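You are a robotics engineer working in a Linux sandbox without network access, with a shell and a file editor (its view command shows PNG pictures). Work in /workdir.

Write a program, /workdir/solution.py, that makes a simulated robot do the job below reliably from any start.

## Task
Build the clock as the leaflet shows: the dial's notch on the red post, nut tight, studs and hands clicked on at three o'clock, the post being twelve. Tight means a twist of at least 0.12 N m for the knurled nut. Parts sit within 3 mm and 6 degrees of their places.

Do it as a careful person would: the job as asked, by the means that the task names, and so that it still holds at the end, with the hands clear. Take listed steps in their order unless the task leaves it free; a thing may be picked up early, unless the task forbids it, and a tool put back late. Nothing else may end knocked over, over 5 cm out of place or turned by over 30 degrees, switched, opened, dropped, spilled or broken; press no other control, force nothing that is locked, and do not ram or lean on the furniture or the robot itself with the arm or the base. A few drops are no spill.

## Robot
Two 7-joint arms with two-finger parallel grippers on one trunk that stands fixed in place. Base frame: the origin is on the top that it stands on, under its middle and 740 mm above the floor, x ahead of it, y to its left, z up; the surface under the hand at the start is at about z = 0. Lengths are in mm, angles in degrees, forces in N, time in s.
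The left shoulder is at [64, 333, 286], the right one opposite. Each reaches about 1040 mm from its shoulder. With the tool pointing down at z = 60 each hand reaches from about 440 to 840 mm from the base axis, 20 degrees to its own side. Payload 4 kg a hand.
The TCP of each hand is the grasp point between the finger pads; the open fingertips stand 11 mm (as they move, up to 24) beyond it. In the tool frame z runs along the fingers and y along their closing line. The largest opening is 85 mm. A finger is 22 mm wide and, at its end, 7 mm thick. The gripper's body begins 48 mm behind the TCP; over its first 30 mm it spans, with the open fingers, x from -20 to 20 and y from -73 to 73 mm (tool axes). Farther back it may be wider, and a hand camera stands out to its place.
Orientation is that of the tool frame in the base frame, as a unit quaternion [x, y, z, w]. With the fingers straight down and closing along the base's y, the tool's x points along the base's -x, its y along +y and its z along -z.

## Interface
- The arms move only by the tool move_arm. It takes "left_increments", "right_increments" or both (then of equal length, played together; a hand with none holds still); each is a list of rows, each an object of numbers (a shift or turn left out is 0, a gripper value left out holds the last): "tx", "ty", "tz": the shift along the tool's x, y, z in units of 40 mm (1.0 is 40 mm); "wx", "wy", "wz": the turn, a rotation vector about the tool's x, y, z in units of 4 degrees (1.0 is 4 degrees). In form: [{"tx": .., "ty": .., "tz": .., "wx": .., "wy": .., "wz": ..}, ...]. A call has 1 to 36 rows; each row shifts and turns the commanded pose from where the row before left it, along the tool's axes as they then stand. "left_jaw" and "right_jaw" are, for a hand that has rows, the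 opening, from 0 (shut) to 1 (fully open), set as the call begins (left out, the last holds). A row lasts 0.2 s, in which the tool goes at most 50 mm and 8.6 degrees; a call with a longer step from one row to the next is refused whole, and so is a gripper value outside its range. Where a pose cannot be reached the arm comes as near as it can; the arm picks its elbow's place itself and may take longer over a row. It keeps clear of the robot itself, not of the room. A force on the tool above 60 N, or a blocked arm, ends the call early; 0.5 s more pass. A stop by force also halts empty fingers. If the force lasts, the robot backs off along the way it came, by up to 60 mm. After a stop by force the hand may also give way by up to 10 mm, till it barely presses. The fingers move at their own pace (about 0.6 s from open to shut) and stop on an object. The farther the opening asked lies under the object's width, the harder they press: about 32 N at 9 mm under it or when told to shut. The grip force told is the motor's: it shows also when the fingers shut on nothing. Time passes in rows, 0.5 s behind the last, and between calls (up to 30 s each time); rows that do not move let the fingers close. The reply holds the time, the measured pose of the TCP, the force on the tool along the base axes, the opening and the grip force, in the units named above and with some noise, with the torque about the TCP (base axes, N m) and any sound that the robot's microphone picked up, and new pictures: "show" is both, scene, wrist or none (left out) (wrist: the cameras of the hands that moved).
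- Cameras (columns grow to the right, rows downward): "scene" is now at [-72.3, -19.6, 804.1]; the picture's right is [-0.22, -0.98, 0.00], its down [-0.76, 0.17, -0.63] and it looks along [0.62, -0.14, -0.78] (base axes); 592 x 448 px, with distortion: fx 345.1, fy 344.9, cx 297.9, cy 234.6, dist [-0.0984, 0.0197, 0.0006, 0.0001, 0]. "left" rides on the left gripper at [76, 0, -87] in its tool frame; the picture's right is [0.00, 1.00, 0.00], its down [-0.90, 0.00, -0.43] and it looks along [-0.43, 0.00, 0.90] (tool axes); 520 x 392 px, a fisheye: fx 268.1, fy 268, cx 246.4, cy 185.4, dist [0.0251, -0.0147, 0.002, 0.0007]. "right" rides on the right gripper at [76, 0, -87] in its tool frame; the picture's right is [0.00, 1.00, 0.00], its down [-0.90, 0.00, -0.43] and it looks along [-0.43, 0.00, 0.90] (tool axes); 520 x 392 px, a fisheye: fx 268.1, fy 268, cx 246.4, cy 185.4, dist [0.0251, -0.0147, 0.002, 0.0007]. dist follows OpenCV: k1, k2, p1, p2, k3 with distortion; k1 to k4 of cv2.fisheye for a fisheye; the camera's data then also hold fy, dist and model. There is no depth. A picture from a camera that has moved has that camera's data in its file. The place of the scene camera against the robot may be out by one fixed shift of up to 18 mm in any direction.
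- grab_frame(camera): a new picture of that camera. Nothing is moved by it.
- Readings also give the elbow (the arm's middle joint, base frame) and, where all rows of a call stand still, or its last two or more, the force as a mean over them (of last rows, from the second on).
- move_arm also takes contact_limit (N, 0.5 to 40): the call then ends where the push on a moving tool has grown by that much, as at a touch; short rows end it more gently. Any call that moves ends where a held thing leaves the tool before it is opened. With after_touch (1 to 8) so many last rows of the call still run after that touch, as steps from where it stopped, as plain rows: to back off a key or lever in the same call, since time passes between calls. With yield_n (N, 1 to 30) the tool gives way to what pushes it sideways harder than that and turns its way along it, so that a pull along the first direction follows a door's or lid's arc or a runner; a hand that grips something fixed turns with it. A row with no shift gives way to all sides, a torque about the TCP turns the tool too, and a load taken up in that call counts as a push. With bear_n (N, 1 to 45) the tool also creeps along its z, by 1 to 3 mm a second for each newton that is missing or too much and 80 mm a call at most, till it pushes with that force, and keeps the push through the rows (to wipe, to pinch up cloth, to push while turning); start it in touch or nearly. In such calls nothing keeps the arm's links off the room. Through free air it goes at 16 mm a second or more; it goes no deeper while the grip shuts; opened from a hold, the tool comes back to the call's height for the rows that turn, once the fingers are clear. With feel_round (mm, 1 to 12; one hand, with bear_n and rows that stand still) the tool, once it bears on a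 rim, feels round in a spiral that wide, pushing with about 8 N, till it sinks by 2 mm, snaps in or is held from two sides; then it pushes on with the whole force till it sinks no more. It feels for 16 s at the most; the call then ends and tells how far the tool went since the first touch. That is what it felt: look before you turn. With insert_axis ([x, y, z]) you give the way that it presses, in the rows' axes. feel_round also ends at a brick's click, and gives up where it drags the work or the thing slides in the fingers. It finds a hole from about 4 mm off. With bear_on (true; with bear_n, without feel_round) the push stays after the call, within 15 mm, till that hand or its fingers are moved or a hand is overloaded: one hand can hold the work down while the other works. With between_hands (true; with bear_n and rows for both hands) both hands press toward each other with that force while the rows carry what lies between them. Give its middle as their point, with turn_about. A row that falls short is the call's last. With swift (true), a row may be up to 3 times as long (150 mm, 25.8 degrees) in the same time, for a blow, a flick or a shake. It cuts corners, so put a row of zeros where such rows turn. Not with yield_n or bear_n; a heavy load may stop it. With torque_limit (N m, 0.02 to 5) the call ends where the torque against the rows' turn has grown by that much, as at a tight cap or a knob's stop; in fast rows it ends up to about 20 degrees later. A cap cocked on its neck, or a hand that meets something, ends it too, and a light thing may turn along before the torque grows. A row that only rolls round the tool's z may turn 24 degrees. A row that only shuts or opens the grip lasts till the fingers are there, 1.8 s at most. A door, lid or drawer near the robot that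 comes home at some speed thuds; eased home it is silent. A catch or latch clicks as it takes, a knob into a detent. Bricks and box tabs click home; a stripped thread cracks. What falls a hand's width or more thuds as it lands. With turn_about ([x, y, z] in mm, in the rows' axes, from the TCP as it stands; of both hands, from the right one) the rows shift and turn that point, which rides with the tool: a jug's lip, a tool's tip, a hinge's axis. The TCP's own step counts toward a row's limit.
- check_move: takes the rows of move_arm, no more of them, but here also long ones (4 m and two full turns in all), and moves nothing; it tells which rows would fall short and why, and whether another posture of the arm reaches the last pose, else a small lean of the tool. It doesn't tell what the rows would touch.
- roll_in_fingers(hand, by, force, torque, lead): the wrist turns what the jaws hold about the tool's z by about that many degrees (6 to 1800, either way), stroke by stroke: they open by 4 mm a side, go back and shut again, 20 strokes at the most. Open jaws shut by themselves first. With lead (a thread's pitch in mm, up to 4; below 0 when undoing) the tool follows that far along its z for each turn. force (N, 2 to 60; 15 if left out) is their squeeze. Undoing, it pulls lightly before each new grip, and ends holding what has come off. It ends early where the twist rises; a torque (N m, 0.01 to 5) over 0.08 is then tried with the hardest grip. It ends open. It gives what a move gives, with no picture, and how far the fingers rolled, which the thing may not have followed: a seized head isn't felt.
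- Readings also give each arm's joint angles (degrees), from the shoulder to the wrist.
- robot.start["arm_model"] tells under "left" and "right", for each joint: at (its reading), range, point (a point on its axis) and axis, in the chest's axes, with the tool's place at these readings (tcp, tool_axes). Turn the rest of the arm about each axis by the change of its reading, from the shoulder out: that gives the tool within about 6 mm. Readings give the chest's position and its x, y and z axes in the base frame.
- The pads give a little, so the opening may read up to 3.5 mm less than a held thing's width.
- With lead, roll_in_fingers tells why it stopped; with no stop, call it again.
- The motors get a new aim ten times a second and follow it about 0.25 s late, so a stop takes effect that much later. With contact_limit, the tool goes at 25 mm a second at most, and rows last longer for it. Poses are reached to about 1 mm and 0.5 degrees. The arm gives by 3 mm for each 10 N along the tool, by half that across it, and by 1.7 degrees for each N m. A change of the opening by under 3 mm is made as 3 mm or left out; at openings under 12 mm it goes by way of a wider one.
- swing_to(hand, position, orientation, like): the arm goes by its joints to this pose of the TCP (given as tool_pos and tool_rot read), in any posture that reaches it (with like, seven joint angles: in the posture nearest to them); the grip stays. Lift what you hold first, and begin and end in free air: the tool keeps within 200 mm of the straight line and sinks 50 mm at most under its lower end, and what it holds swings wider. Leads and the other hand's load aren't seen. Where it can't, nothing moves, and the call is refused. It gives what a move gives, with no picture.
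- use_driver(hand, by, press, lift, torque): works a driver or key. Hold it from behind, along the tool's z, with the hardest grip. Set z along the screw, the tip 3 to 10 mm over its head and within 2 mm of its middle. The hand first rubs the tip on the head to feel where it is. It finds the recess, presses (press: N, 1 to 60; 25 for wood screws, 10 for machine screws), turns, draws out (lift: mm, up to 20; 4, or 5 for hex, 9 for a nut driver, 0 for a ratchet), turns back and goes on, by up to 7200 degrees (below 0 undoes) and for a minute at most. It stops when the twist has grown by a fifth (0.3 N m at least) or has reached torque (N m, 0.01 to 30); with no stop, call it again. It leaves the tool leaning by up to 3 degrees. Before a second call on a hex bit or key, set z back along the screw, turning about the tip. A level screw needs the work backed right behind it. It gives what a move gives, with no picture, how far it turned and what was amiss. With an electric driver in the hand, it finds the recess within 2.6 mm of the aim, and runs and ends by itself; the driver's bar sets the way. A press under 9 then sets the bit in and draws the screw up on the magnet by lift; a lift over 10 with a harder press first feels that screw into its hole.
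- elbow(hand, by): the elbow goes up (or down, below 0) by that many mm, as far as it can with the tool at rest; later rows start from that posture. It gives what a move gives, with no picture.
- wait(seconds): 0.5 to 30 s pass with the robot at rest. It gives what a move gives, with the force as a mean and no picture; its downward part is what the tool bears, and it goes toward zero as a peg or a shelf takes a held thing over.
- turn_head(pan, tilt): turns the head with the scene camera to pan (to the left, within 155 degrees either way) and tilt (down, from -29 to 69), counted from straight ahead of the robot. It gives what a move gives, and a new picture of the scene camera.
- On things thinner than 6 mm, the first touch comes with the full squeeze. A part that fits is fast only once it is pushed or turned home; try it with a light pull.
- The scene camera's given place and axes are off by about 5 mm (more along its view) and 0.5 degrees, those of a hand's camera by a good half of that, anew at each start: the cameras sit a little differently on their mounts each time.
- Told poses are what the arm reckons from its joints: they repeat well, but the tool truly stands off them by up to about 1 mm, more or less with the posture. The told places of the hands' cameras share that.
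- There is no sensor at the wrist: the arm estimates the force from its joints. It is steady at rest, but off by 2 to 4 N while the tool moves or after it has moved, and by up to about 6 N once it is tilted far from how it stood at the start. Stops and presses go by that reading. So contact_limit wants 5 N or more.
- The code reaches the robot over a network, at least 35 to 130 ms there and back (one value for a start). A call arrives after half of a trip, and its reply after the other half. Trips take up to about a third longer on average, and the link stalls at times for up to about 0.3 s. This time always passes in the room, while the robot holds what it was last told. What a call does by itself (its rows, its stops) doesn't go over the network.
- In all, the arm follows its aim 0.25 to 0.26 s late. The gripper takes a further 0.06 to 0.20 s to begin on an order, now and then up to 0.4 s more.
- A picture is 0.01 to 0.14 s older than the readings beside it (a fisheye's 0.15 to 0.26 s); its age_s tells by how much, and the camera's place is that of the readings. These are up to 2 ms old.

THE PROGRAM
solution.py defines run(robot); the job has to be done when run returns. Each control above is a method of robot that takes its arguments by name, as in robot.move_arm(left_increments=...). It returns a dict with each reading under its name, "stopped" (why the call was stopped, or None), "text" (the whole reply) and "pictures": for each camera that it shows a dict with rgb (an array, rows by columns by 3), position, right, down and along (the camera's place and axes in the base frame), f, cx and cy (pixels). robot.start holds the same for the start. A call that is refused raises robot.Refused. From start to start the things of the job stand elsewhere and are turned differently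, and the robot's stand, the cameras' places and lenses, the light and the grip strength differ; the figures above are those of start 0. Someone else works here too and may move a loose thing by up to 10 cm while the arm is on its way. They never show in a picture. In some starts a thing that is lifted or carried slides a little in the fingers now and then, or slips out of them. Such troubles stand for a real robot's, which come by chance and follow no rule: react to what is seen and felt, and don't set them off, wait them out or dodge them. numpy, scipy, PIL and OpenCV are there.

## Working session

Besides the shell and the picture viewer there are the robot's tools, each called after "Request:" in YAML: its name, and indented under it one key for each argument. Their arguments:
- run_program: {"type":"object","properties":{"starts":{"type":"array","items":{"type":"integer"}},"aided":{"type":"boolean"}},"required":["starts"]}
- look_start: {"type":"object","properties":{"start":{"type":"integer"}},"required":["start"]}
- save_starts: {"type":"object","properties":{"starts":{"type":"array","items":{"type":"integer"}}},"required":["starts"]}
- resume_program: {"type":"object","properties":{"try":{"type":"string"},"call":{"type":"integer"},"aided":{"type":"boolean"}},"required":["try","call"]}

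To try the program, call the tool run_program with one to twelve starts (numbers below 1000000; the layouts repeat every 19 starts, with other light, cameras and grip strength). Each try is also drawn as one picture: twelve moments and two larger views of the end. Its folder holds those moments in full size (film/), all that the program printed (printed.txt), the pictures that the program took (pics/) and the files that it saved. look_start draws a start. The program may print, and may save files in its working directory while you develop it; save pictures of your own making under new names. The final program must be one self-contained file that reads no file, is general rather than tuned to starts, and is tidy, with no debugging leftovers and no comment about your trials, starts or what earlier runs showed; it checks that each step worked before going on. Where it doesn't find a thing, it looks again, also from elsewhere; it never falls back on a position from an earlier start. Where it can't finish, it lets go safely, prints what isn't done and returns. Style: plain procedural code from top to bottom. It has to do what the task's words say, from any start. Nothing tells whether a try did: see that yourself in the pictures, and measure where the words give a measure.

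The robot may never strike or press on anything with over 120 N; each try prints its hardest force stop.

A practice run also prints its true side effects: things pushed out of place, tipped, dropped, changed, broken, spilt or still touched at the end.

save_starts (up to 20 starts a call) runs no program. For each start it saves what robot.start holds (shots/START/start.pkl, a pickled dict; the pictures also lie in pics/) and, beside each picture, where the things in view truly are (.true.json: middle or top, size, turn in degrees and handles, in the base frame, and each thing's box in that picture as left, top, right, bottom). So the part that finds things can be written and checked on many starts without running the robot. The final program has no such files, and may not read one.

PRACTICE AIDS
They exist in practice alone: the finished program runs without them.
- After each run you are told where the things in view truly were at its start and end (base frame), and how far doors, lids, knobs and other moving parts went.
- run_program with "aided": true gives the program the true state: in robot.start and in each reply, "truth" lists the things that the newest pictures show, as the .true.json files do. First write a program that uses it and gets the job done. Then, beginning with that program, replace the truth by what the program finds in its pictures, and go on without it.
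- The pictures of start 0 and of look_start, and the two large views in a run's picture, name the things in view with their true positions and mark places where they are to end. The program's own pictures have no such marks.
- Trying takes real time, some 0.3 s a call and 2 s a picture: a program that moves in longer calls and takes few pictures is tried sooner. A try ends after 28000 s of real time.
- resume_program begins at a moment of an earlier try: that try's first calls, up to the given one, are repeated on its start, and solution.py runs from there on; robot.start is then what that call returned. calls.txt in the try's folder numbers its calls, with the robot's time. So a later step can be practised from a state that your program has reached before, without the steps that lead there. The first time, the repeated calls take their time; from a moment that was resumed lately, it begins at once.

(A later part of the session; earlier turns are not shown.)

Request:
run_program:
  starts: [170,171,172,173,175,176,177,178,179,180,181,182]

```text
start 170: the program ran to its end; ended at 970 s after 550 calls; force stops 0; side effects: none; picture: runs/069_start170/film.png
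truly, at the start (base frame, mm): clock jig middle [723.0, -323.0, 38.0], turned -51.0 degrees; clock movement middle [395.0, -189.0, 30.0], turned 134.0 degrees; rubber washer middle [557.0, -143.0, 17.0], turned 135.0 degrees; poured dial middle [808.0, -556.0, 39.0], turned 100.0 degrees; brass washer middle [522.0, -108.0, 17.0], turned 135.0 degrees; knurled nut middle [561.0, -230.0, 10.0], turned -77.0 degrees; hour stud middle [520.0, -165.0, 13.0], turned 176.0 degrees; hour stud middle [537.0, -107.0, 13.0], turned -51.0 degrees; hour stud middle [504.0, -142.0, 13.0], turned 63.0 degrees; hour stud middle [400.0, -92.0, 7.0], turned 133.0 degrees; hour hand middle [477.0, -280.0, 21.0], turned 135.0 degrees; minute hand middle [432.0, -312.0, 21.0], turned 45.0 degrees; leaflet middle [493.0, -642.0, 133.0], turned 127.0 degrees; clock work board middle [665.0, -382.0, 18.0], turned 135.0 degrees
truly, at the end (base frame, mm): clock jig middle [723.0, -323.0, 38.0], turned -51.0 degrees; clock movement middle [717.0, -327.0, 60.0], turned 129.0 degrees; rubber washer middle [717.0, -327.0, 54.0], turned 14.0 degrees; poured dial middle [717.0, -328.0, 58.0], turned -52.0 degrees; brass washer middle [718.0, -327.0, 62.0], turned -11.0 degrees; knurled nut middle [717.0, -327.0, 66.0], turned -70.0 degrees; hour stud middle [551.0, -201.0, 12.0], turned -139.0 degrees; hour stud middle [663.0, -370.0, 62.0], turned -62.0 degrees; hour stud middle [771.0, -285.0, 62.0], turned 51.0 degrees; hour stud middle [760.0, -382.0, 62.0], turned 23.0 degrees; hour hand middle [477.0, -279.0, 21.0], turned 135.0 degrees; minute hand middle [432.0, -312.0, 21.0], turned 45.0 degrees; clock work board middle [665.0, -382.0, 18.0], turned 135.0 degrees; leaflet middle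 [493.0, -642.0, 133.0], turned 127.0 degrees
Stopped: a stud isn't clicked in. Not done: studs, hour hand, minute hand.

start 171: the program ran to its end; ended at 794 s after 457 calls; force stops 0; side effects: none; picture: runs/069_start171/film.png
truly, at the start (base frame, mm): clock jig middle [583.0, -328.0, 38.0], turned 134.0 degrees; clock movement middle [527.0, -117.0, 30.0], turned -41.0 degrees; rubber washer middle [498.0, -69.0, 17.0], turned 134.0 degrees; poured dial middle [744.0, -485.0, 39.0], turned 99.0 degrees; brass washer middle [464.0, -33.0, 17.0], turned 134.0 degrees; knurled nut middle [523.0, -193.0, 10.0], turned 104.0 degrees; hour stud middle [431.0, -137.0, 13.0], turned -152.0 degrees; hour stud middle [543.0, -53.0, 13.0], turned 35.0 degrees; hour stud middle [491.0, -30.0, 13.0], turned 170.0 degrees; hour stud middle [474.0, 3.0, 13.0], turned 62.0 degrees; hour hand middle [417.0, -204.0, 21.0], turned 134.0 degrees; minute hand middle [371.0, -236.0, 21.0], turned 44.0 degrees; leaflet middle [471.0, -609.0, 133.0], turned 138.0 degrees; clock work board middle [603.0, -309.0, 18.0], turned 134.0 degrees
truly, at the end (base frame, mm): clock jig middle [583.0, -328.0, 38.0], turned 134.0 degrees; clock movement middle [587.0, -324.0, 60.0], turned 134.0 degrees; rubber washer middle [588.0, -324.0, 54.0], turned 20.0 degrees; poured dial middle [587.0, -324.0, 58.0], turned 134.0 degrees; brass washer middle [587.0, -324.0, 62.0], turned 5.0 degrees; knurled nut middle [587.0, -324.0, 66.0], turned 53.0 degrees; hour stud middle [539.0, -274.0, 62.0], turned 122.0 degrees; hour stud middle [538.0, -372.0, 62.0], turned 38.0 degrees; hour stud middle [637.0, -276.0, 62.0], turned -13.0 degrees; hour stud middle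 [635.0, -374.0, 62.0], turned 147.0 degrees; hour hand middle [577.0, -313.0, 74.0], turned 134.0 degrees; minute hand middle [570.0, -340.0, 81.0], turned 134.0 degrees; clock work board middle [604.0, -309.0, 18.0], turned 134.0 degrees
The clock is built.

start 172: the program ran to its end; ended at 1022 s after 606 calls; force stops 0; side effects: none; picture: runs/069_start172/film.png
truly, at the start (base frame, mm): clock jig middle [618.0, -343.0, 38.0], turned 137.0 degrees; clock movement middle [368.0, -83.0, 30.0], turned -152.0 degrees; rubber washer middle [522.0, -108.0, 17.0], turned 135.0 degrees; poured dial middle [773.0, -521.0, 39.0], turned 100.0 degrees; brass washer middle [486.0, -72.0, 17.0], turned 135.0 degrees; knurled nut middle [551.0, -241.0, 10.0], turned -134.0 degrees; hour stud middle [552.0, -92.0, 13.0], turned -133.0 degrees; hour stud middle [498.0, -137.0, 13.0], turned -16.0 degrees; hour stud middle [404.0, -145.0, 13.0], turned 29.0 degrees; hour stud middle [392.0, -8.0, 7.0], turned -125.0 degrees; hour hand middle [442.0, -244.0, 21.0], turned 135.0 degrees; minute hand middle [396.0, -277.0, 21.0], turned 45.0 degrees; leaflet middle [446.0, -555.0, 133.0], turned 135.0 degrees; clock work board middle [629.0, -346.0, 18.0], turned 135.0 degrees
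truly, at the end (base frame, mm): clock jig middle [618.0, -343.0, 38.0], turned 138.0 degrees; clock movement middle [622.0, -338.0, 60.0], turned -132.0 degrees; rubber washer middle [621.0, -338.0, 54.0], turned 16.0 degrees; poured dial middle [621.0, -338.0, 58.0], turned 138.0 degrees; brass washer middle [621.0, -338.0, 62.0], turned -19.0 degrees; knurled nut middle [622.0, -338.0, 66.0], turned 114.0 degrees; hour stud middle [673.0, -384.0, 62.0], turned -48.0 degrees; hour stud middle [575.0, -389.0, 62.0], turned -121.0 degrees; hour stud middle [668.0, -287.0, 62.0], turned -152.0 degrees; hour stud middle [570.0, -292.0, 62.0], turned -69.0 degrees; hour hand middle [611.0, -328.0, 74.0], turned 138.0 degrees; minute hand middle [606.0, -355.0, 81.0], turned 137.0 degrees; clock work board middle [630.0, -346.0, 18.0], turned 135.0 degrees; leaflet middle [446.0, -555.0, 133.0], turned 135.0 degrees
The clock is built.

start 173: the program ran to its end; ended at 810 s after 447 calls; force stops 0; side effects: none; picture: runs/069_start173/film.png
truly, at the start (base frame, mm): clock jig middle [591.0, -339.0, 38.0], turned 134.0 degrees; clock movement middle [660.0, -218.0, 30.0], turned 134.0 degrees; rubber washer middle [506.0, -80.0, 17.0], turned 134.0 degrees; poured dial middle [752.0, -496.0, 39.0], turned 99.0 degrees; brass washer middle [471.0, -44.0, 17.0], turned 134.0 degrees; knurled nut middle [501.0, -217.0, 10.0], turned -46.0 degrees; hour stud middle [540.0, -121.0, 13.0], turned 57.0 degrees; hour stud middle [446.0, -63.0, 13.0], turned -2.0 degrees; hour stud middle [476.0, -16.0, 13.0], turned 156.0 degrees; hour stud middle [364.0, -87.0, 13.0], turned -26.0 degrees; hour hand middle [425.0, -215.0, 21.0], turned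 134.0 degrees; minute hand middle [379.0, -247.0, 21.0], turned 44.0 degrees; leaflet middle [473.0, -615.0, 133.0], turned 141.0 degrees; clock work board middle [611.0, -319.0, 18.0], turned 134.0 degrees
truly, at the end (base frame, mm): clock jig middle [591.0, -339.0, 38.0], turned 134.0 degrees; clock movement middle [594.0, -335.0, 60.0], turned -46.0 degrees; rubber washer middle [595.0, -334.0, 54.0], turned 17.0 degrees; poured dial middle [594.0, -334.0, 58.0], turned 135.0 degrees; brass washer middle [594.0, -334.0, 62.0], turned 18.0 degrees; knurled nut middle [594.0, -335.0, 66.0], turned -87.0 degrees; hour stud middle [643.0, -286.0, 62.0], turned -121.0 degrees; hour stud middle [546.0, -285.0, 62.0], turned -97.0 degrees; hour stud middle [545.0, -383.0, 62.0], turned 79.0 degrees; hour stud middle [643.0, -383.0, 62.0], turned 58.0 degrees; hour hand middle [584.0, -325.0, 74.0], turned 137.0 degrees; minute hand middle [577.0, -351.0, 81.0], turned 133.0 degrees; clock work board middle [611.0, -319.0, 18.0], turned 134.0 degrees
The clock is built.

start 175: the program ran to its end; ended at 941 s after 544 calls; force stops 0; side effects: none; picture: runs/069_start175/film.png
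truly, at the start (base frame, mm): clock jig middle [645.0, -472.0, 38.0], turned 135.0 degrees; clock movement middle [680.0, -309.0, 30.0], turned 43.0 degrees; rubber washer middle [557.0, -214.0, 17.0], turned 135.0 degrees; poured dial middle [808.0, -627.0, 39.0], turned 100.0 degrees; brass washer middle [522.0, -178.0, 17.0], turned 135.0 degrees; knurled nut middle [602.0, -361.0, 10.0], turned -148.0 degrees; hour stud middle [578.0, -266.0, 13.0], turned 80.0 degrees; hour stud middle [539.0, -174.0, 13.0], turned 161.0 degrees; hour stud middle [509.0, -224.0, 13.0], turned -88.0 degrees; hour stud middle [475.0, -177.0, 13.0], turned -171.0 degrees; hour hand middle [477.0, -351.0, 21.0], turned 135.0 degrees; minute hand middle [432.0, -383.0, 21.0], turned 45.0 degrees; leaflet middle [425.0, -639.0, 133.0], turned 140.0 degrees; clock work board middle [665.0, -452.0, 18.0], turned 135.0 degrees
truly, at the end (base frame, mm): clock jig middle [645.0, -472.0, 38.0], turned 135.0 degrees; clock movement middle [649.0, -467.0, 60.0], turned -135.0 degrees; rubber washer middle [649.0, -467.0, 54.0], turned 176.0 degrees; poured dial middle [648.0, -467.0, 58.0], turned 136.0 degrees; knurled nut middle [649.0, -467.0, 66.0], turned -130.0 degrees; hour stud middle [601.0, -517.0, 62.0], turned 83.0 degrees; hour stud middle [599.0, -419.0, 62.0], turned 128.0 degrees; hour stud middle [698.0, -515.0, 62.0], turned 38.0 degrees; hour stud middle [696.0, -417.0, 62.0], turned 8.0 degrees; hour hand middle [638.0, -457.0, 74.0], turned 137.0 degrees; minute hand middle [633.0, -485.0, 81.0], turned 137.0 degrees; clock work board middle [665.0, -452.0, 18.0], turned 135.0 degrees; leaflet middle [425.0, -639.0, 133.0], turned 140.0 degrees
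The clock is built.

start 176: the program ran to its end; ended at 837 s after 475 calls; force stops 0; side effects: none; picture: runs/069_start176/film.png
truly, at the start (base frame, mm): clock jig middle [653.0, -436.0, 38.0], turned -129.0 degrees; clock movement middle [719.0, -251.0, 30.0], turned 122.0 degrees; rubber washer middle [592.0, -178.0, 17.0], turned 135.0 degrees; poured dial middle [843.0, -592.0, 39.0], turned 100.0 degrees; brass washer middle [557.0, -143.0, 17.0], turned 135.0 degrees; knurled nut middle [614.0, -288.0, 10.0], turned -87.0 degrees; hour stud middle [511.0, -259.0, 13.0], turned 140.0 degrees; hour stud middle [622.0, -150.0, 13.0], turned 108.0 degrees; hour stud middle [486.0, -225.0, 13.0], turned -39.0 degrees; hour stud middle [527.0, -118.0, 13.0], turned 17.0 degrees; hour hand middle [513.0, -315.0, 21.0], turned 135.0 degrees; minute hand middle [467.0, -347.0, 21.0], turned 45.0 degrees; leaflet middle [514.0, -680.0, 133.0], turned 138.0 degrees; clock work board middle [700.0, -417.0, 18.0], turned 135.0 degrees
truly, at the end (base frame, mm): clock jig middle [653.0, -436.0, 38.0], turned -129.0 degrees; clock movement middle [648.0, -432.0, 60.0], turned 51.0 degrees; rubber washer middle [648.0, -432.0, 54.0], turned 46.0 degrees; poured dial middle [648.0, -431.0, 58.0], turned -129.0 degrees; brass washer middle [648.0, -432.0, 62.0], turned 1.0 degrees; knurled nut middle [648.0, -432.0, 66.0], turned -128.0 degrees; hour stud middle [604.0, -485.0, 62.0], turned 151.0 degrees; hour stud middle [701.0, -475.0, 62.0], turned -162.0 degrees; hour stud middle [594.0, -388.0, 62.0], turned -118.0 degrees; hour stud middle [691.0, -378.0, 62.0], turned -114.0 degrees; hour hand middle [639.0, -443.0, 74.0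], turned -128.0 degrees; minute hand middle [667.0, -447.0, 81.0], turned -128.0 degrees; clock work board middle [700.0, -417.0, 18.0], turned 135.0 degrees; leaflet middle [514.0, -680.0, 133.0], turned 138.0 degrees
The clock is built.

start 177: the program ran to its end; ended at 836 s after 471 calls; force stops 0; side effects: none; picture: runs/069_start177/film.png
truly, at the start (base frame, mm): clock jig middle [639.0, -385.0, 38.0], turned 135.0 degrees; clock movement middle [621.0, -164.0, 30.0], turned -171.0 degrees; rubber washer middle [549.0, -127.0, 17.0], turned 135.0 degrees; poured dial middle [803.0, -538.0, 39.0], turned 100.0 degrees; brass washer middle [513.0, -92.0, 17.0], turned 135.0 degrees; knurled nut middle [522.0, -245.0, 10.0], turned -86.0 degrees; hour stud middle [535.0, -188.0, 13.0], turned 91.0 degrees; hour stud middle [424.0, -190.0, 13.0], turned -129.0 degrees; hour stud middle [520.0, -153.0, 13.0], turned 124.0 degrees; hour stud middle [398.0, -114.0, 13.0], turned -101.0 degrees; hour hand middle [470.0, -264.0, 21.0], turned 135.0 degrees; minute hand middle [425.0, -297.0, 21.0], turned 45.0 degrees; leaflet middle [399.0, -553.0, 133.0], turned 135.0 degrees; clock work board middle [658.0, -365.0, 18.0], turned 135.0 degrees
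truly, at the end (base frame, mm): clock jig middle [638.0, -385.0, 38.0], turned 135.0 degrees; clock movement middle [642.0, -381.0, 60.0], turned 45.0 degrees; rubber washer middle [641.0, -381.0, 54.0], turned 25.0 degrees; poured dial middle [641.0, -381.0, 58.0], turned 135.0 degrees; brass washer middle [641.0, -381.0, 62.0], turned -8.0 degrees; knurled nut middle [642.0, -381.0, 66.0], turned -143.0 degrees; hour stud middle [593.0, -332.0, 62.0], turned 9.0 degrees; hour stud middle [593.0, -430.0, 62.0], turned -133.0 degrees; hour stud middle [691.0, -430.0, 62.0], turned -163.0 degrees; hour stud middle [690.0, -332.0, 62.0], turned 55.0 degrees; hour hand middle [632.0, -370.0, 74.0], turned 134.0 degrees; minute hand middle [626.0, -398.0, 81.0], turned 137.0 degrees; clock work board middle [659.0, -365.0, 18.0], turned 135.0 degrees; leaflet middle [399.0, -553.0, 133.0], turned 135.0 degrees
The clock is built.

start 178: the program ran to its end; ended at 686 s after 389 calls; force stops 0; side effects: none; picture: runs/069_start178/film.png
truly, at the start (base frame, mm): clock jig middle [707.0, -456.0, 38.0], turned 134.0 degrees; clock movement middle [423.0, -214.0, 30.0], turned 50.0 degrees; rubber washer middle [623.0, -195.0, 17.0], turned 134.0 degrees; poured dial middle [868.0, -613.0, 39.0], turned 99.0 degrees; brass washer middle [589.0, -160.0, 17.0], turned 134.0 degrees; knurled nut middle [713.0, -301.0, 10.0], turned -158.0 degrees; hour stud middle [593.0, -272.0, 19.0], turned -46.0 degrees; hour stud middle [614.0, -151.0, 13.0], turned 163.0 degrees; hour stud middle [535.0, -247.0, 13.0], turned -64.0 degrees; hour stud middle [539.0, -105.0, 13.0], turned -38.0 degrees; hour hand middle [542.0, -331.0, 21.0], turned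 134.0 degrees; minute hand middle [496.0, -363.0, 21.0], turned 44.0 degrees; leaflet middle [483.0, -652.0, 133.0], turned 140.0 degrees; clock work board middle [728.0, -436.0, 18.0], turned 134.0 degrees
truly, at the end (base frame, mm): clock jig middle [707.0, -456.0, 38.0], turned 134.0 degrees; clock movement middle [712.0, -451.0, 60.0], turned -136.0 degrees; rubber washer middle [712.0, -451.0, 54.0], turned 21.0 degrees; poured dial middle [712.0, -451.0, 58.0], turned 134.0 degrees; brass washer middle [712.0, -451.0, 62.0], turned 4.0 degrees; knurled nut middle [712.0, -451.0, 66.0], turned 153.0 degrees; hour stud middle [664.0, -402.0, 62.0], turned -131.0 degrees; hour stud middle [760.0, -501.0, 62.0], turned 67.0 degrees; hour stud middle [662.0, -499.0, 62.0], turned -59.0 degrees; hour stud middle [762.0, -404.0, 62.0], turned -54.0 degrees; hour hand middle [702.0, -440.0, 74.0], turned 133.0 degrees; minute hand middle [694.0, -467.0, 81.0], turned 133.0 degrees; clock work board middle [728.0, -436.0, 18.0], turned 134.0 degrees; leaflet middle [483.0, -652.0, 133.0], turned 140.0 degrees
The clock is built.

start 179: the program ran to its end; ended at 727 s after 408 calls; force stops 0; side effects: none; picture: runs/069_start179/film.png
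truly, at the start (base frame, mm): clock jig middle [680.0, -437.0, 38.0], turned 135.0 degrees; clock movement middle [393.0, -257.0, 30.0], turned 7.0 degrees; rubber washer middle [592.0, -178.0, 17.0], turned 135.0 degrees; poured dial middle [843.0, -592.0, 39.0], turned 100.0 degrees; brass washer middle [557.0, -143.0, 17.0], turned 135.0 degrees; knurled nut middle [614.0, -317.0, 10.0], turned -79.0 degrees; hour stud middle [652.0, -203.0, 13.0], turned -4.0 degrees; hour stud middle [530.0, -164.0, 13.0], turned 90.0 degrees; hour stud middle [549.0, -208.0, 13.0], turned 85.0 degrees; hour stud middle [494.0, -115.0, 13.0], turned 152.0 degrees; hour hand middle [513.0, -315.0, 21.0], turned 135.0 degrees; minute hand middle [467.0, -347.0, 21.0], turned 45.0 degrees; leaflet middle [509.0, -630.0, 133.0], turned 136.0 degrees
truly, at the end (base frame, mm): clock jig middle [680.0, -437.0, 38.0], turned 135.0 degrees; clock movement middle [684.0, -433.0, 60.0], turned -135.0 degrees; rubber washer middle [684.0, -433.0, 54.0], turned 19.0 degrees; poured dial middle [683.0, -432.0, 58.0], turned 136.0 degrees; brass washer middle [684.0, -433.0, 62.0], turned -7.0 degrees; knurled nut middle [684.0, -433.0, 66.0], turned 176.0 degrees; hour stud middle [636.0, -482.0, 62.0], turned 2.0 degrees; hour stud middle [731.0, -382.0, 62.0], turned -94.0 degrees; hour stud middle [733.0, -480.0, 62.0], turned -179.0 degrees; hour stud middle [634.0, -384.0, 62.0], turned 49.0 degrees; hour hand middle [673.0, -423.0, 74.0], turned 137.0 degrees; minute hand middle [667.0, -450.0, 81.0], turned 135.0 degrees; clock work board middle [700.0, -417.0, 18.0], turned 135.0 degrees; leaflet middle [509.0, -630.0, 133.0], turned 136.0 degrees
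The clock is built.

start 180: the program ran to its end; ended at 882 s after 529 calls; force stops 0; side effects: none; picture: runs/069_start180/film.png
truly, at the start (base frame, mm): clock jig middle [680.0, -437.0, 38.0], turned 135.0 degrees; clock movement middle [705.0, -234.0, 30.0], turned -15.0 degrees; rubber washer middle [592.0, -179.0, 17.0], turned 135.0 degrees; poured dial middle [843.0, -592.0, 39.0], turned 100.0 degrees; brass washer middle [557.0, -143.0, 17.0], turned 135.0 degrees; knurled nut middle [622.0, -337.0, 10.0], turned -9.0 degrees; hour stud middle [557.0, -280.0, 13.0], turned -157.0 degrees; hour stud middle [518.0, -266.0, 13.0], turned -78.0 degrees; hour stud middle [535.0, -186.0, 13.0], turned 73.0 degrees; hour stud middle [467.0, -95.0, 7.0], turned 85.0 degrees; hour hand middle [513.0, -315.0, 21.0], turned 135.0 degrees; minute hand middle [467.0, -348.0, 21.0], turned 45.0 degrees; leaflet middle [496.0, -629.0, 133.0], turned 133.0 degrees; clock work board middle [700.0, -417.0, 18.0], turned 135.0 degrees
truly, at the end (base frame, mm): clock jig middle [680.0, -437.0, 38.0], turned 135.0 degrees; clock movement middle [684.0, -433.0, 60.0], turned 135.0 degrees; rubber washer middle [684.0, -432.0, 54.0], turned 21.0 degrees; poured dial middle [683.0, -433.0, 58.0], turned 135.0 degrees; brass washer middle [684.0, -433.0, 62.0], turned -28.0 degrees; knurled nut middle [684.0, -433.0, 66.0], turned 1.0 degrees; hour stud middle [732.0, -482.0, 62.0], turned -83.0 degrees; hour stud middle [635.0, -482.0, 62.0], turned -73.0 degrees; hour stud middle [635.0, -384.0, 62.0], turned 153.0 degrees; hour stud middle [732.0, -385.0, 62.0], turned -108.0 degrees; hour hand middle [673.0, -423.0, 74.0], turned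 136.0 degrees; minute hand middle [666.0, -449.0, 81.0], turned 133.0 degrees; clock work board middle [700.0, -417.0, 18.0], turned 135.0 degrees; leaflet middle [496.0, -629.0, 133.0], turned 133.0 degrees
The clock is built.

start 181: the program ran to its end; ended at 881 s after 474 calls; force stops 0; side effects: none; picture: runs/069_start181/film.png
truly, at the start (base frame, mm): clock jig middle [604.0, -354.0, 38.0], turned 135.0 degrees; clock movement middle [336.0, -86.0, 30.0], turned 33.0 degrees; rubber washer middle [515.0, -96.0, 17.0], turned 135.0 degrees; poured dial middle [768.0, -508.0, 39.0], turned 100.0 degrees; brass washer middle [480.0, -61.0, 17.0], turned 135.0 degrees; knurled nut middle [520.0, -280.0, 10.0], turned 27.0 degrees; hour stud middle [505.0, -135.0, 13.0], turned -108.0 degrees; hour stud middle [421.0, -164.0, 13.0], turned -153.0 degrees; hour stud middle [497.0, -60.0, 13.0], turned -43.0 degrees; hour stud middle [453.0, -75.0, 13.0], turned 38.0 degrees; hour hand middle [437.0, -233.0, 21.0], turned 135.0 degrees; minute hand middle [391.0, -265.0, 21.0], turned 45.0 degrees; leaflet middle [375.0, -531.0, 133.0], turned 131.0 degrees; clock work board middle [624.0, -334.0, 18.0], turned 135.0 degrees
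truly, at the end (base frame, mm): clock jig middle [605.0, -354.0, 38.0], turned 135.0 degrees; clock movement middle [608.0, -350.0, 60.0], turned -135.0 degrees; rubber washer middle [608.0, -350.0, 54.0], turned 23.0 degrees; poured dial middle [608.0, -350.0, 58.0], turned 135.0 degrees; brass washer middle [608.0, -350.0, 62.0], turned -5.0 degrees; knurled nut middle [608.0, -350.0, 66.0], turned 50.0 degrees; hour stud middle [559.0, -302.0, 62.0], turned -7.0 degrees; hour stud middle [560.0, -399.0, 62.0], turned -147.0 degrees; hour stud middle [657.0, -399.0, 62.0], turned 38.0 degrees; hour stud middle [657.0, -301.0, 62.0], turned -147.0 degrees; hour hand middle [598.0, -340.0, 74.0], turned 136.0 degrees; minute hand middle [592.0, -367.0, 81.0], turned 135.0 degrees; clock work board middle [625.0, -334.0, 18.0], turned 135.0 degrees; leaflet middle [375.0, -531.0, 133.0], turned 131.0 degrees
The clock is built.

start 182: the program ran to its end; ended at 930 s after 524 calls; force stops 0; side effects: none; picture: runs/069_start182/film.png
truly, at the start (base frame, mm): clock jig middle [666.0, -414.0, 38.0], turned 135.0 degrees; clock movement middle [790.0, -312.0, 30.0], turned 176.0 degrees; rubber washer middle [581.0, -155.0, 17.0], turned 135.0 degrees; poured dial middle [828.0, -570.0, 39.0], turned 100.0 degrees; brass washer middle [546.0, -119.0, 17.0], turned 135.0 degrees; knurled nut middle [562.0, -262.0, 10.0], turned -60.0 degrees; hour stud middle [533.0, -269.0, 13.0], turned -50.0 degrees; hour stud middle [503.0, -237.0, 13.0], turned -11.0 degrees; hour stud middle [520.0, -125.0, 13.0], turned 20.0 degrees; hour stud middle [456.0, -209.0, 13.0], turned -128.0 degrees; hour hand middle [500.0, -291.0, 21.0],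 turned 135.0 degrees; minute hand middle [454.0, -323.0, 21.0], turned 45.0 degrees; leaflet middle [502.0, -636.0, 133.0], turned 130.0 degrees; clock work board middle [687.0, -394.0, 18.0], turned 135.0 degrees
truly, at the end (base frame, mm): clock jig middle [666.0, -414.0, 38.0], turned 135.0 degrees; clock movement middle [671.0, -411.0, 60.0], turned -45.0 degrees; rubber washer middle [670.0, -410.0, 54.0], turned 4.0 degrees; poured dial middle [671.0, -411.0, 58.0], turned 134.0 degrees; brass washer middle [670.0, -411.0, 62.0], turned -8.0 degrees; knurled nut middle [671.0, -411.0, 66.0], turned -42.0 degrees; hour stud middle [719.0, -460.0, 62.0], turned 44.0 degrees; hour stud middle [621.0, -459.0, 62.0], turned 127.0 degrees; hour stud middle [720.0, -363.0, 62.0], turned -169.0 degrees; hour stud middle [623.0, -362.0, 62.0], turned 137.0 degrees; hour hand middle [660.0, -400.0, 74.0], turned 135.0 degrees; minute hand middle [654.0, -428.0, 81.0], turned 135.0 degrees; clock work board middle [687.0, -394.0, 18.0], turned 135.0 degrees; leaflet middle [502.0, -636.0, 133.0], turned 130.0 degrees
The clock is built.
```

View /workdir/runs/069_start170/film.png

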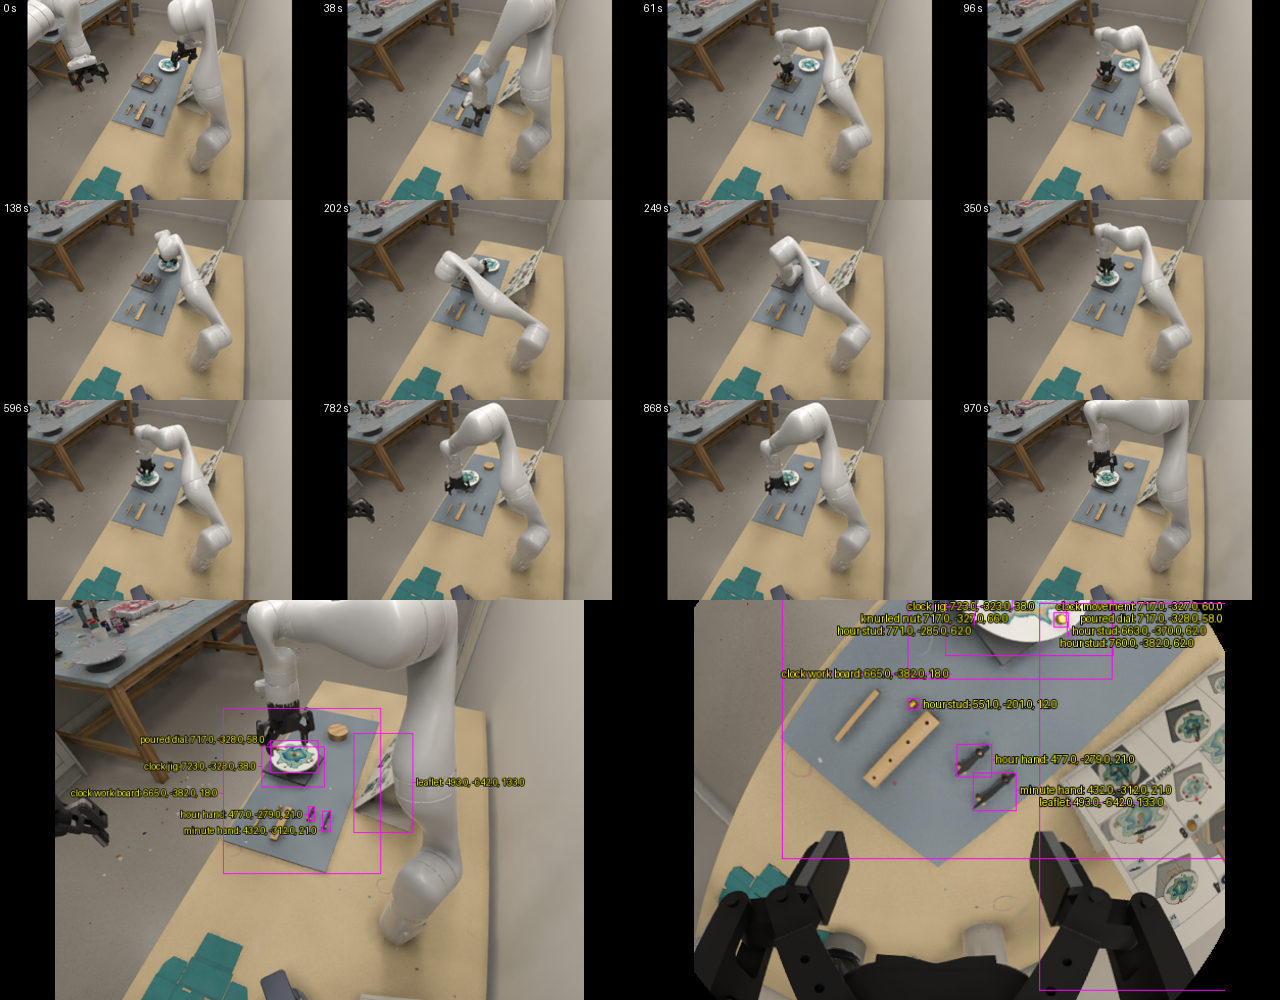

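```bash
cd /workdir; cat src/g_steps.py; ls runs/069_start170 runs/069_start170/pics | head -20; wc -l runs/069_start170/calls.txt
```

```text
# ---------------------------------------------------------------- the other parts, in the leaflet's order

BUSH = ring(4, BUSH_TOP, 18.5, count=20)
FREE_WAYS = (0, 180, 90, 270, 45, 135, 225, 315)


def across(way):
    """The tool's yaw across a direction of the clock, the one of the two that suits the wrist better."""
    return min(known["jig"][3] + way + np.array([90, -90]), key=lambda yaw: abs(roll_of(yaw, known["jig"]) - 180))


def height_at(name, seat, way=0.0):
    """Measures a part that stands over its seat, from where the tool is: its place, and the share of its outline."""
    view = look()
    track_jig(view)
    place = np.r_[to_base(known["jig"], seat), known["jig"][3] + way]
    turns = np.arange(-14, 15, 2) if name in HANDS else [0]
    start = clearest(name, view, [place + [0, 0, rise, angle] for rise in range(-1, 20) for angle in turns])
    seen, share = measure(name, [view], start, 3.0, 0.4)
    log("  height", name, seen - place, share)
    return seen - place, share


def fit_movement():
    hints, seat = next_part(), [0, 0, SEAT["movement"]]
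    for _ in range(10):
        fetched = fetch("movement", hints, seat, (0, 90, 180, 270))
        if fetched is None:
            continue
        grip, position, rotation = fetched
        if approach(position + 9 * UP, rotation):
            shift(-11 * UP, step=1.5, contact_limit=6)
        log("  movement at", pose()[0] - position)
        let_go(grip, 12, 100)
        views = close_views(at(known["jig"], SEAT["movement"]))
        track_jig(views[0])
        jig = known["jig"]
        body = np.r_[at(jig, SEAT["movement"] + 2), jig[3]]
        body, share = fit_place(views, darkness, box(28.3, 28.3, 16, 9), body, [3, 3, 4, 4], (7, 4, 3, 2))
        shaft, _ = fit_place(views, yellowness, BUSH, np.r_[at(body, 0), 0], [2, 2, 0, 0])
        log("  movement seat", body - jig, share, shaft - jig)
        if share > 0.6 and apart(body, jig) < 2 and body[2] < SEAT["movement"] + 1 and apart(shaft, jig) < 2.5:
            known["rim"] = JIG_RIM - np.r_[to_local(jig, shaft[:3]), 0, 0]
            known["jig"] = np.r_[shaft[:3], jig[3]]
            return
        hints[:] = [body]
    raise Trouble("the movement doesn't sit in the jig")


def thread_on(name, hints):
    """Lowers a washer or the nut over the shaft and lets go of it. False where it never got to the shaft."""
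    seat = [0, 0, SEAT[name]]
    ways = sorted(FREE_WAYS, key=lambda way: abs(roll_of(known["jig"][3] + way, known["jig"]) - 180))
    fetched = fetch(name, hints, seat, ways)
    for attempt in range(4):
        if fetched is None:
            return False
        grip, position, rotation = fetched
        last = SEAT[name] + 1.3 - min(grip["tips"], 0)
        heights = np.array([SHAFT_TOP + 9, SHAFT_TOP + 3, 79.5, 72.5, last])
        approach(position + (last - SEAT[name]) * UP, rotation, heights - last, limit=5)
        reached = SEAT[name] + pose()[0][2] - position[2]
        log("  threaded to", reached, pose()[0] - position)
        if holding(grip) and name != "rubber washer" and (75 if name == "nut" else BUSH_TOP - 2) < reached < 80:
            feel_in(8)
            reached = SEAT[name] + pose()[0][2] - position[2]
        if reached < 80 or not holding(grip) or attempt == 3:
            break
        goal = bring_over(grip, seat, ways)
        fetched = None if goal is None else (grip, *goal)
    let_go(grip, 10, 115)
    return True


def washer_seated(name):
    """Presses a washer down the shaft, and feels how high it stands over the surface round it. False where there is none."""
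    thickness = PARTS[name]["outline"][0, 2]
    for roll in (180, 130, 230, 90):
        sight_jig()
        jig, yaw = known["jig"], bearing(known["jig"]) + roll
        step = press_home(jig, yaw, 0, 11, SEAT[name], 5) - press_home(jig, yaw, 0, 30, SEAT[name], 5)
        log("  washer step", step)
        if step < thickness + 1.3:
            return step > thickness / 2
    raise Trouble("the %s is stuck on the shaft" % name)


def fit_washer(name):
    hints = next_part()
    for _ in range(16):
        if thread_on(name, hints) and washer_seated(name):
            return
    raise Trouble("the %s isn't on the shaft" % name)


def screw_down():
    """Rolls the nut down its thread until it resists with more than the twist asked for. False where it never does."""
    for _ in range(7):
        sight_jig()
        approach(at(known["jig"], SEAT["nut"] + 4 + tip_reach(16)), known["aim"]["right"][1], (16, 8, 0))
        reply = command("roll_in_fingers", hand="right", by=1800, force=20, torque=0.18, lead=0.75)
        known["aim"]["right"] = pose()
        move(at(pose()[0], 118), step=8, still=2)
        if "torque asked" in str(reply["stopped"]):
            return True
    return False


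def fit_nut():
    hints = next_part()
    for _ in range(12):
        if not thread_on("nut", hints):
            continue
        error, share = height_at("nut top", [0, 0, SEAT["nut"]])
        if share > 0.4 and error[2] < 10 and screw_down():
            error, share = height_at("nut top", [0, 0, SEAT["nut"]])
            if error[2] < 2.5:
                return
    raise Trouble("the nut isn't tight")


def snapped():
    """Whether more parts have clicked on, and not popped off again, than had been counted before."""
    return known["clicks"] > known["counted"]


def feel_in(push):
    """Feels the held part off a rim and into its seat."""
    shift(STILL, still=3, bear_n=push, feel_round=2.5, insert_axis=[float(value) for value in -UP @ pose()[1]])
    known["aim"]["right"] = pose()


def push_down(lowest, most):
    """Pushes down in steps, giving way sideways, until a click, too much force or the tool's lowest height."""
    rest = force()
    for _ in range(16):
        load = force() - rest
        if snapped() or load[2] > most or pose()[0][2] < lowest:
            break
        shift(at(np.clip(0.15 * load, -0.8, 0.8), -2.5), still=1)


def lower_in(position, rotation, lifts):
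    """Lowers the held part to just over the pose that seats it. False where it stays on the rim of its seat."""
    known["counted"] = known["clicks"]
    approach(position + 2 * UP, rotation, lifts, limit=5)
    log("  lowered to", pose()[0] - position)
    if 3.5 < pose()[0][2] - position[2] < 8:
        feel_in(9)
        log("  felt to", pose()[0] - position)
    return pose()[0][2] - position[2] <= 3.5


def press_home(point, yaw, lean, opening, top, most=40):
    """Presses on a part with the fingertips, either side of what stands in its middle, until it clicks or resists.

    Gives how far above the part's proper top they got to."""
    rotation, known["counted"] = downward(yaw, lean), known["clicks"]
    position = at(point, top) - tip_reach(opening) * rotation[:, 2]
    start = max(position[2] + 22, 113)
    travel(at(position, start), yaw, lean, height=pose()[0][2], jaw=opening)
    approach(position, rotation, (start - position[2], start - position[2] - 3, 0), limit=6)
    if most < 8 and pose()[0][2] > position[2] + 6:
        feel_in(8)
    push_down(position[2] - 3, most)
    rest = pose()[0][2] - position[2]
    log("  pressed to", pose()[0] - position, force(), snapped())
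    move(at(position, start + 3), step=8)
    set_jaw(26)
    return rest


def place_part(name, hints, seat, ways, lifts):
    """Fetches a stud or a hand and lowers it into its seat. Gives the grip and the pose that seats it, or None.

    Where it won't go in, it is laid on the board, so that the seat and the part can be looked at afresh."""
    fetched = fetch(name, hints, seat, ways)
    for attempt in range(3):
        if fetched is None or lower_in(*fetched[1:], lifts):
            return fetched
        grip = fetched[0]
        goal = bring_over(grip, seat, ways) if attempt < 2 else None
        fetched = None if goal is None else (grip, *goal)
    shift(30 * UP, step=8)
    hints[:] = [to_base(known["jig"], seat), lay_down(grip, grip["lean"])]
    return None


def fit_stud(way):
    hints, seat = next_part(), HOLE_RADIUS * heading(way) + SEAT["stud"] * UP
    for _ in range(16):
        if known["clicks"] > len(known["studded"]):     # a stud has clicked in where it was only stood up
            known["studded"].append(spare_hole())
        if way in known["studded"]:
            return
        placed = place_part("stud", hints, seat, way + np.array(FREE_WAYS[:2] if way == 0 else FREE_WAYS), (16, 10, 5, 0))
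        if placed is None:
            continue
        grip, position, _ = placed
        push_down(position[2] - 1.5, 22)
        log("  pushed to", pose()[0] - position, force(), snapped())
        let_go(grip, 8, 115)
        if not snapped():
            press_stud(way)
        if snapped():
            known["studded"].append(way)
            return
        hints[:] = [to_base(known["jig"], seat)]
    raise Trouble("a stud isn't clicked in")


def press_stud(way):
    """Presses on the stud in a hole with the shut fingers, turned so that they miss the red post."""
    point = to_base(known["jig"], HOLE_RADIUS * heading(way))
    yaw = bearing(point) + 180 if way else across(way)
    press_home(point, yaw, lean_for(point), 0, SEAT["stud"] + 8, 32)


def fit_studs():
    for way in sorted((0, 90, 180, 270), key=lambda way: way == spare_hole()):
        fit_stud(way)
    for way in known["studded"]:
        if known["clicks"] < 4:
            sight_jig()
            press_stud(way)
    if known["clicks"] < 4:
        raise Trouble("a stud has come loose")


def turn_hand(grip, seat, way, error):
    """Takes a hand that sits on the shaft by its hub, and turns it back by what it is off."""
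    position, rotation = seating(dict(grip, offset=grip["offset"] * UP), seat, [way], -15)
    travel(at(position, 130), yaw_of(rotation) + error[3], jaw=22)
    approach(position + 1.5 * UP, known["aim"]["right"][1], limit=6)
    set_jaw(PARTS[grip["kind"]]["width"] - 3)
    move(known["aim"]["right"][0], rotation, swing=3, still=1)
    let_go(grip, 10, 130)


def set_hand(grip, seat, way):
    """Turns a hand that sits loose on the shaft to its hour, and presses it home. False where it doesn't click."""
    presses = 0
    for _ in range(7):
        error, share = height_at(grip["kind"], seat, way)
        if snapped() and share > 0.5 and abs(error[3]) > 6:
            raise Trouble("the %s has clicked on askew" % grip["kind"])
        if snapped():
            return True
        if share < 0.4 or error[2] > 4 or presses == 2:
            break
        if abs(error[3]) > 2.5:
            turn_hand(grip, seat, way, error)
        else:
            presses += 1
            press_home(known["jig"], across(way), 0, 14, seat[2] + 5.5)
    return False


def fit_hand(name):
    hints, seat, way = next_part(), [0, 0, SEAT[name]], -90 if name == "hour hand" else 0
    for _ in range(16):
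        placed = place_part(name, hints, seat, [way], np.array([SHAFT_TOP + 8, SHAFT_TOP + 2.5, SEAT[name] + 2]) - SEAT[name] - 2)
        if placed is None:
            continue
        let_go(placed[0], 10, 130)
        if set_hand(placed[0], seat, way):
            return
        hints[:] = [to_base(known["jig"], seat)]
    raise Trouble("the %s isn't clicked on" % name)
runs/069_start170:
calls.txt
film
film.png
pics
printed.txt
solution.py

runs/069_start170/pics:
000_left.json
000_left.png
000_right.json
000_right.png
000_scene.json
000_scene.png
005_scene.json
005_scene.png
008_right.json
008_right.png
010_right.json
550 runs/069_start170/calls.txt
```

```bash
cd /workdir && sed -n 330,470p runs/069_start170/calls.txt | cut -c1-170; ls runs/069_start170/pics | grep png | tail -60 | tr '\n' ' '
```

```text
330 678.6 s grab_frame
331 680.0 s move_arm
332 680.0 s grab_frame
333 681.8 s move_arm
334 682.0 s grab_frame
335 682.7 s move_arm
336 683.9 s move_arm
337 685.0 s move_arm
338 686.4 s move_arm
339 688.0 s move_arm
340 691.3 s move_arm
341 692.8 s move_arm
342 692.9 s grab_frame
343 695.1 s move_arm
344 695.1 s grab_frame
345 696.1 s move_arm
346 697.2 s move_arm
347 698.4 s move_arm
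348 699.3 s move_arm
349 704.7 s move_arm
350 705.6 s move_arm
351 706.6 s move_arm
352 707.5 s move_arm
353 708.5 s move_arm
354 709.5 s move_arm
355 710.4 s move_arm
356 711.4 s move_arm
357 712.3 s move_arm
358 714.6 s move_arm
359 717.0 s move_arm
360 719.1 s move_arm
361 719.9 s move_arm
362 720.9 s move_arm
363 723.0 s move_arm
364 724.0 s move_arm
365 725.0 s move_arm
366 725.9 s move_arm
367 726.9 s move_arm
368 727.8 s move_arm
369 729.4 s move_arm
370 730.9 s move_arm
371 733.7 s move_arm
372 733.8 s grab_frame
373 735.7 s move_arm
374 735.8 s grab_frame
375 737.1 s move_arm
376 737.2 s grab_frame
377 741.3 s move_arm
378 741.4 s grab_frame
379 742.1 s move_arm
380 743.3 s move_arm
381 744.6 s move_arm
382 745.8 s move_arm
383 747.3 s move_arm
384 752.9 s move_arm
385 753.0 s grab_frame
386 754.3 s move_arm
387 754.4 s grab_frame
388 760.1 s move_arm
389 760.1 s grab_frame
390 760.9 s move_arm
391 762.1 s move_arm
392 763.6 s move_arm
393 764.8 s move_arm
394 766.3 s move_arm
395 768.3 s move_arm
396 768.3 s grab_frame
397 769.7 s move_arm
398 769.8 s grab_frame
399 771.7 s move_arm
400 771.7 s grab_frame
401 772.5 s move_arm
402 773.7 s move_arm
403 775.0 s move_arm
404 776.2 s move_arm
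405 777.7 s move_arm
406 780.3 s move_arm
407 780.4 s grab_frame
408 781.7 s move_arm
409 781.8 s grab_frame
410 784.7 s move_arm
411 784.7 s grab_frame
412 785.5 s move_arm
413 786.7 s move_arm
414 788.0 s move_arm
415 789.2 s move_arm
416 790.7 s move_arm
417 796.3 s move_arm
418 796.4 s grab_frame
419 797.7 s move_arm
420 797.8 s grab_frame
421 803.5 s move_arm
422 803.6 s grab_frame
423 804.4 s move_arm
424 805.5 s move_arm
425 806.8 s move_arm
426 808.0 s move_arm
427 809.5 s move_arm
428 811.5 s move_arm
429 811.7 s grab_frame
430 813.0 s move_arm
431 813.1 s grab_frame
432 815.0 s move_arm
433 815.1 s grab_frame
434 815.9 s move_arm
435 817.0 s move_arm
436 818.4 s move_arm
437 819.6 s move_arm
438 821.1 s move_arm
439 823.7 s move_arm
440 823.8 s grab_frame
441 825.1 s move_arm
442 825.2 s grab_frame
443 828.1 s move_arm
444 828.2 s grab_frame
445 829.0 s move_arm
446 830.1 s move_arm
447 831.4 s move_arm
448 832.6 s move_arm
449 834.1 s move_arm
450 839.7 s move_arm
451 839.8 s grab_frame
452 841.1 s move_arm
453 841.2 s grab_frame
454 846.9 s move_arm
455 847.0 s grab_frame
456 847.7 s move_arm
457 848.9 s move_arm
458 850.2 s move_arm
459 851.4 s move_arm
460 852.9 s move_arm
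461 854.9 s move_arm
462 854.9 s grab_frame
463 856.3 s move_arm
464 856.4 s grab_frame
465 858.3 s move_arm
466 858.4 s grab_frame
467 859.1 s move_arm
468 860.3 s move_arm
469 861.7 s move_arm
470 862.8 s move_arm
346_right.png 348_right.png 350_right.png 358_right.png 360_right.png 373_right.png 375_right.png 377_right.png 379_right.png 387_right.png 389_right.png 418_right.png 420_right.png 422_right.png 424_right.png 432_right.png 434_right.png 436_right.png 443_right.png 445_right.png 447_right.png 454_right.png 457_right.png 459_right.png 466_right.png 468_right.png 470_right.png 477_right.png 479_right.png 481_right.png 489_right.png 491_right.png 493_right.png 500_right.png 502_right.png 504_right.png 511_right.png 513_right.png 515_right.png 522_right.png 525_right.png 527_right.png 534_right.png 536_right.png 538_right.png 545_right.png 547_right.png 549_right.png 556_right.png 558_right.png 561_right.png 568_right.png 570_right.png 572_right.png 579_right.png 581_right.png 583_right.png 590_right.png 592_right.png 594_right.png 
```

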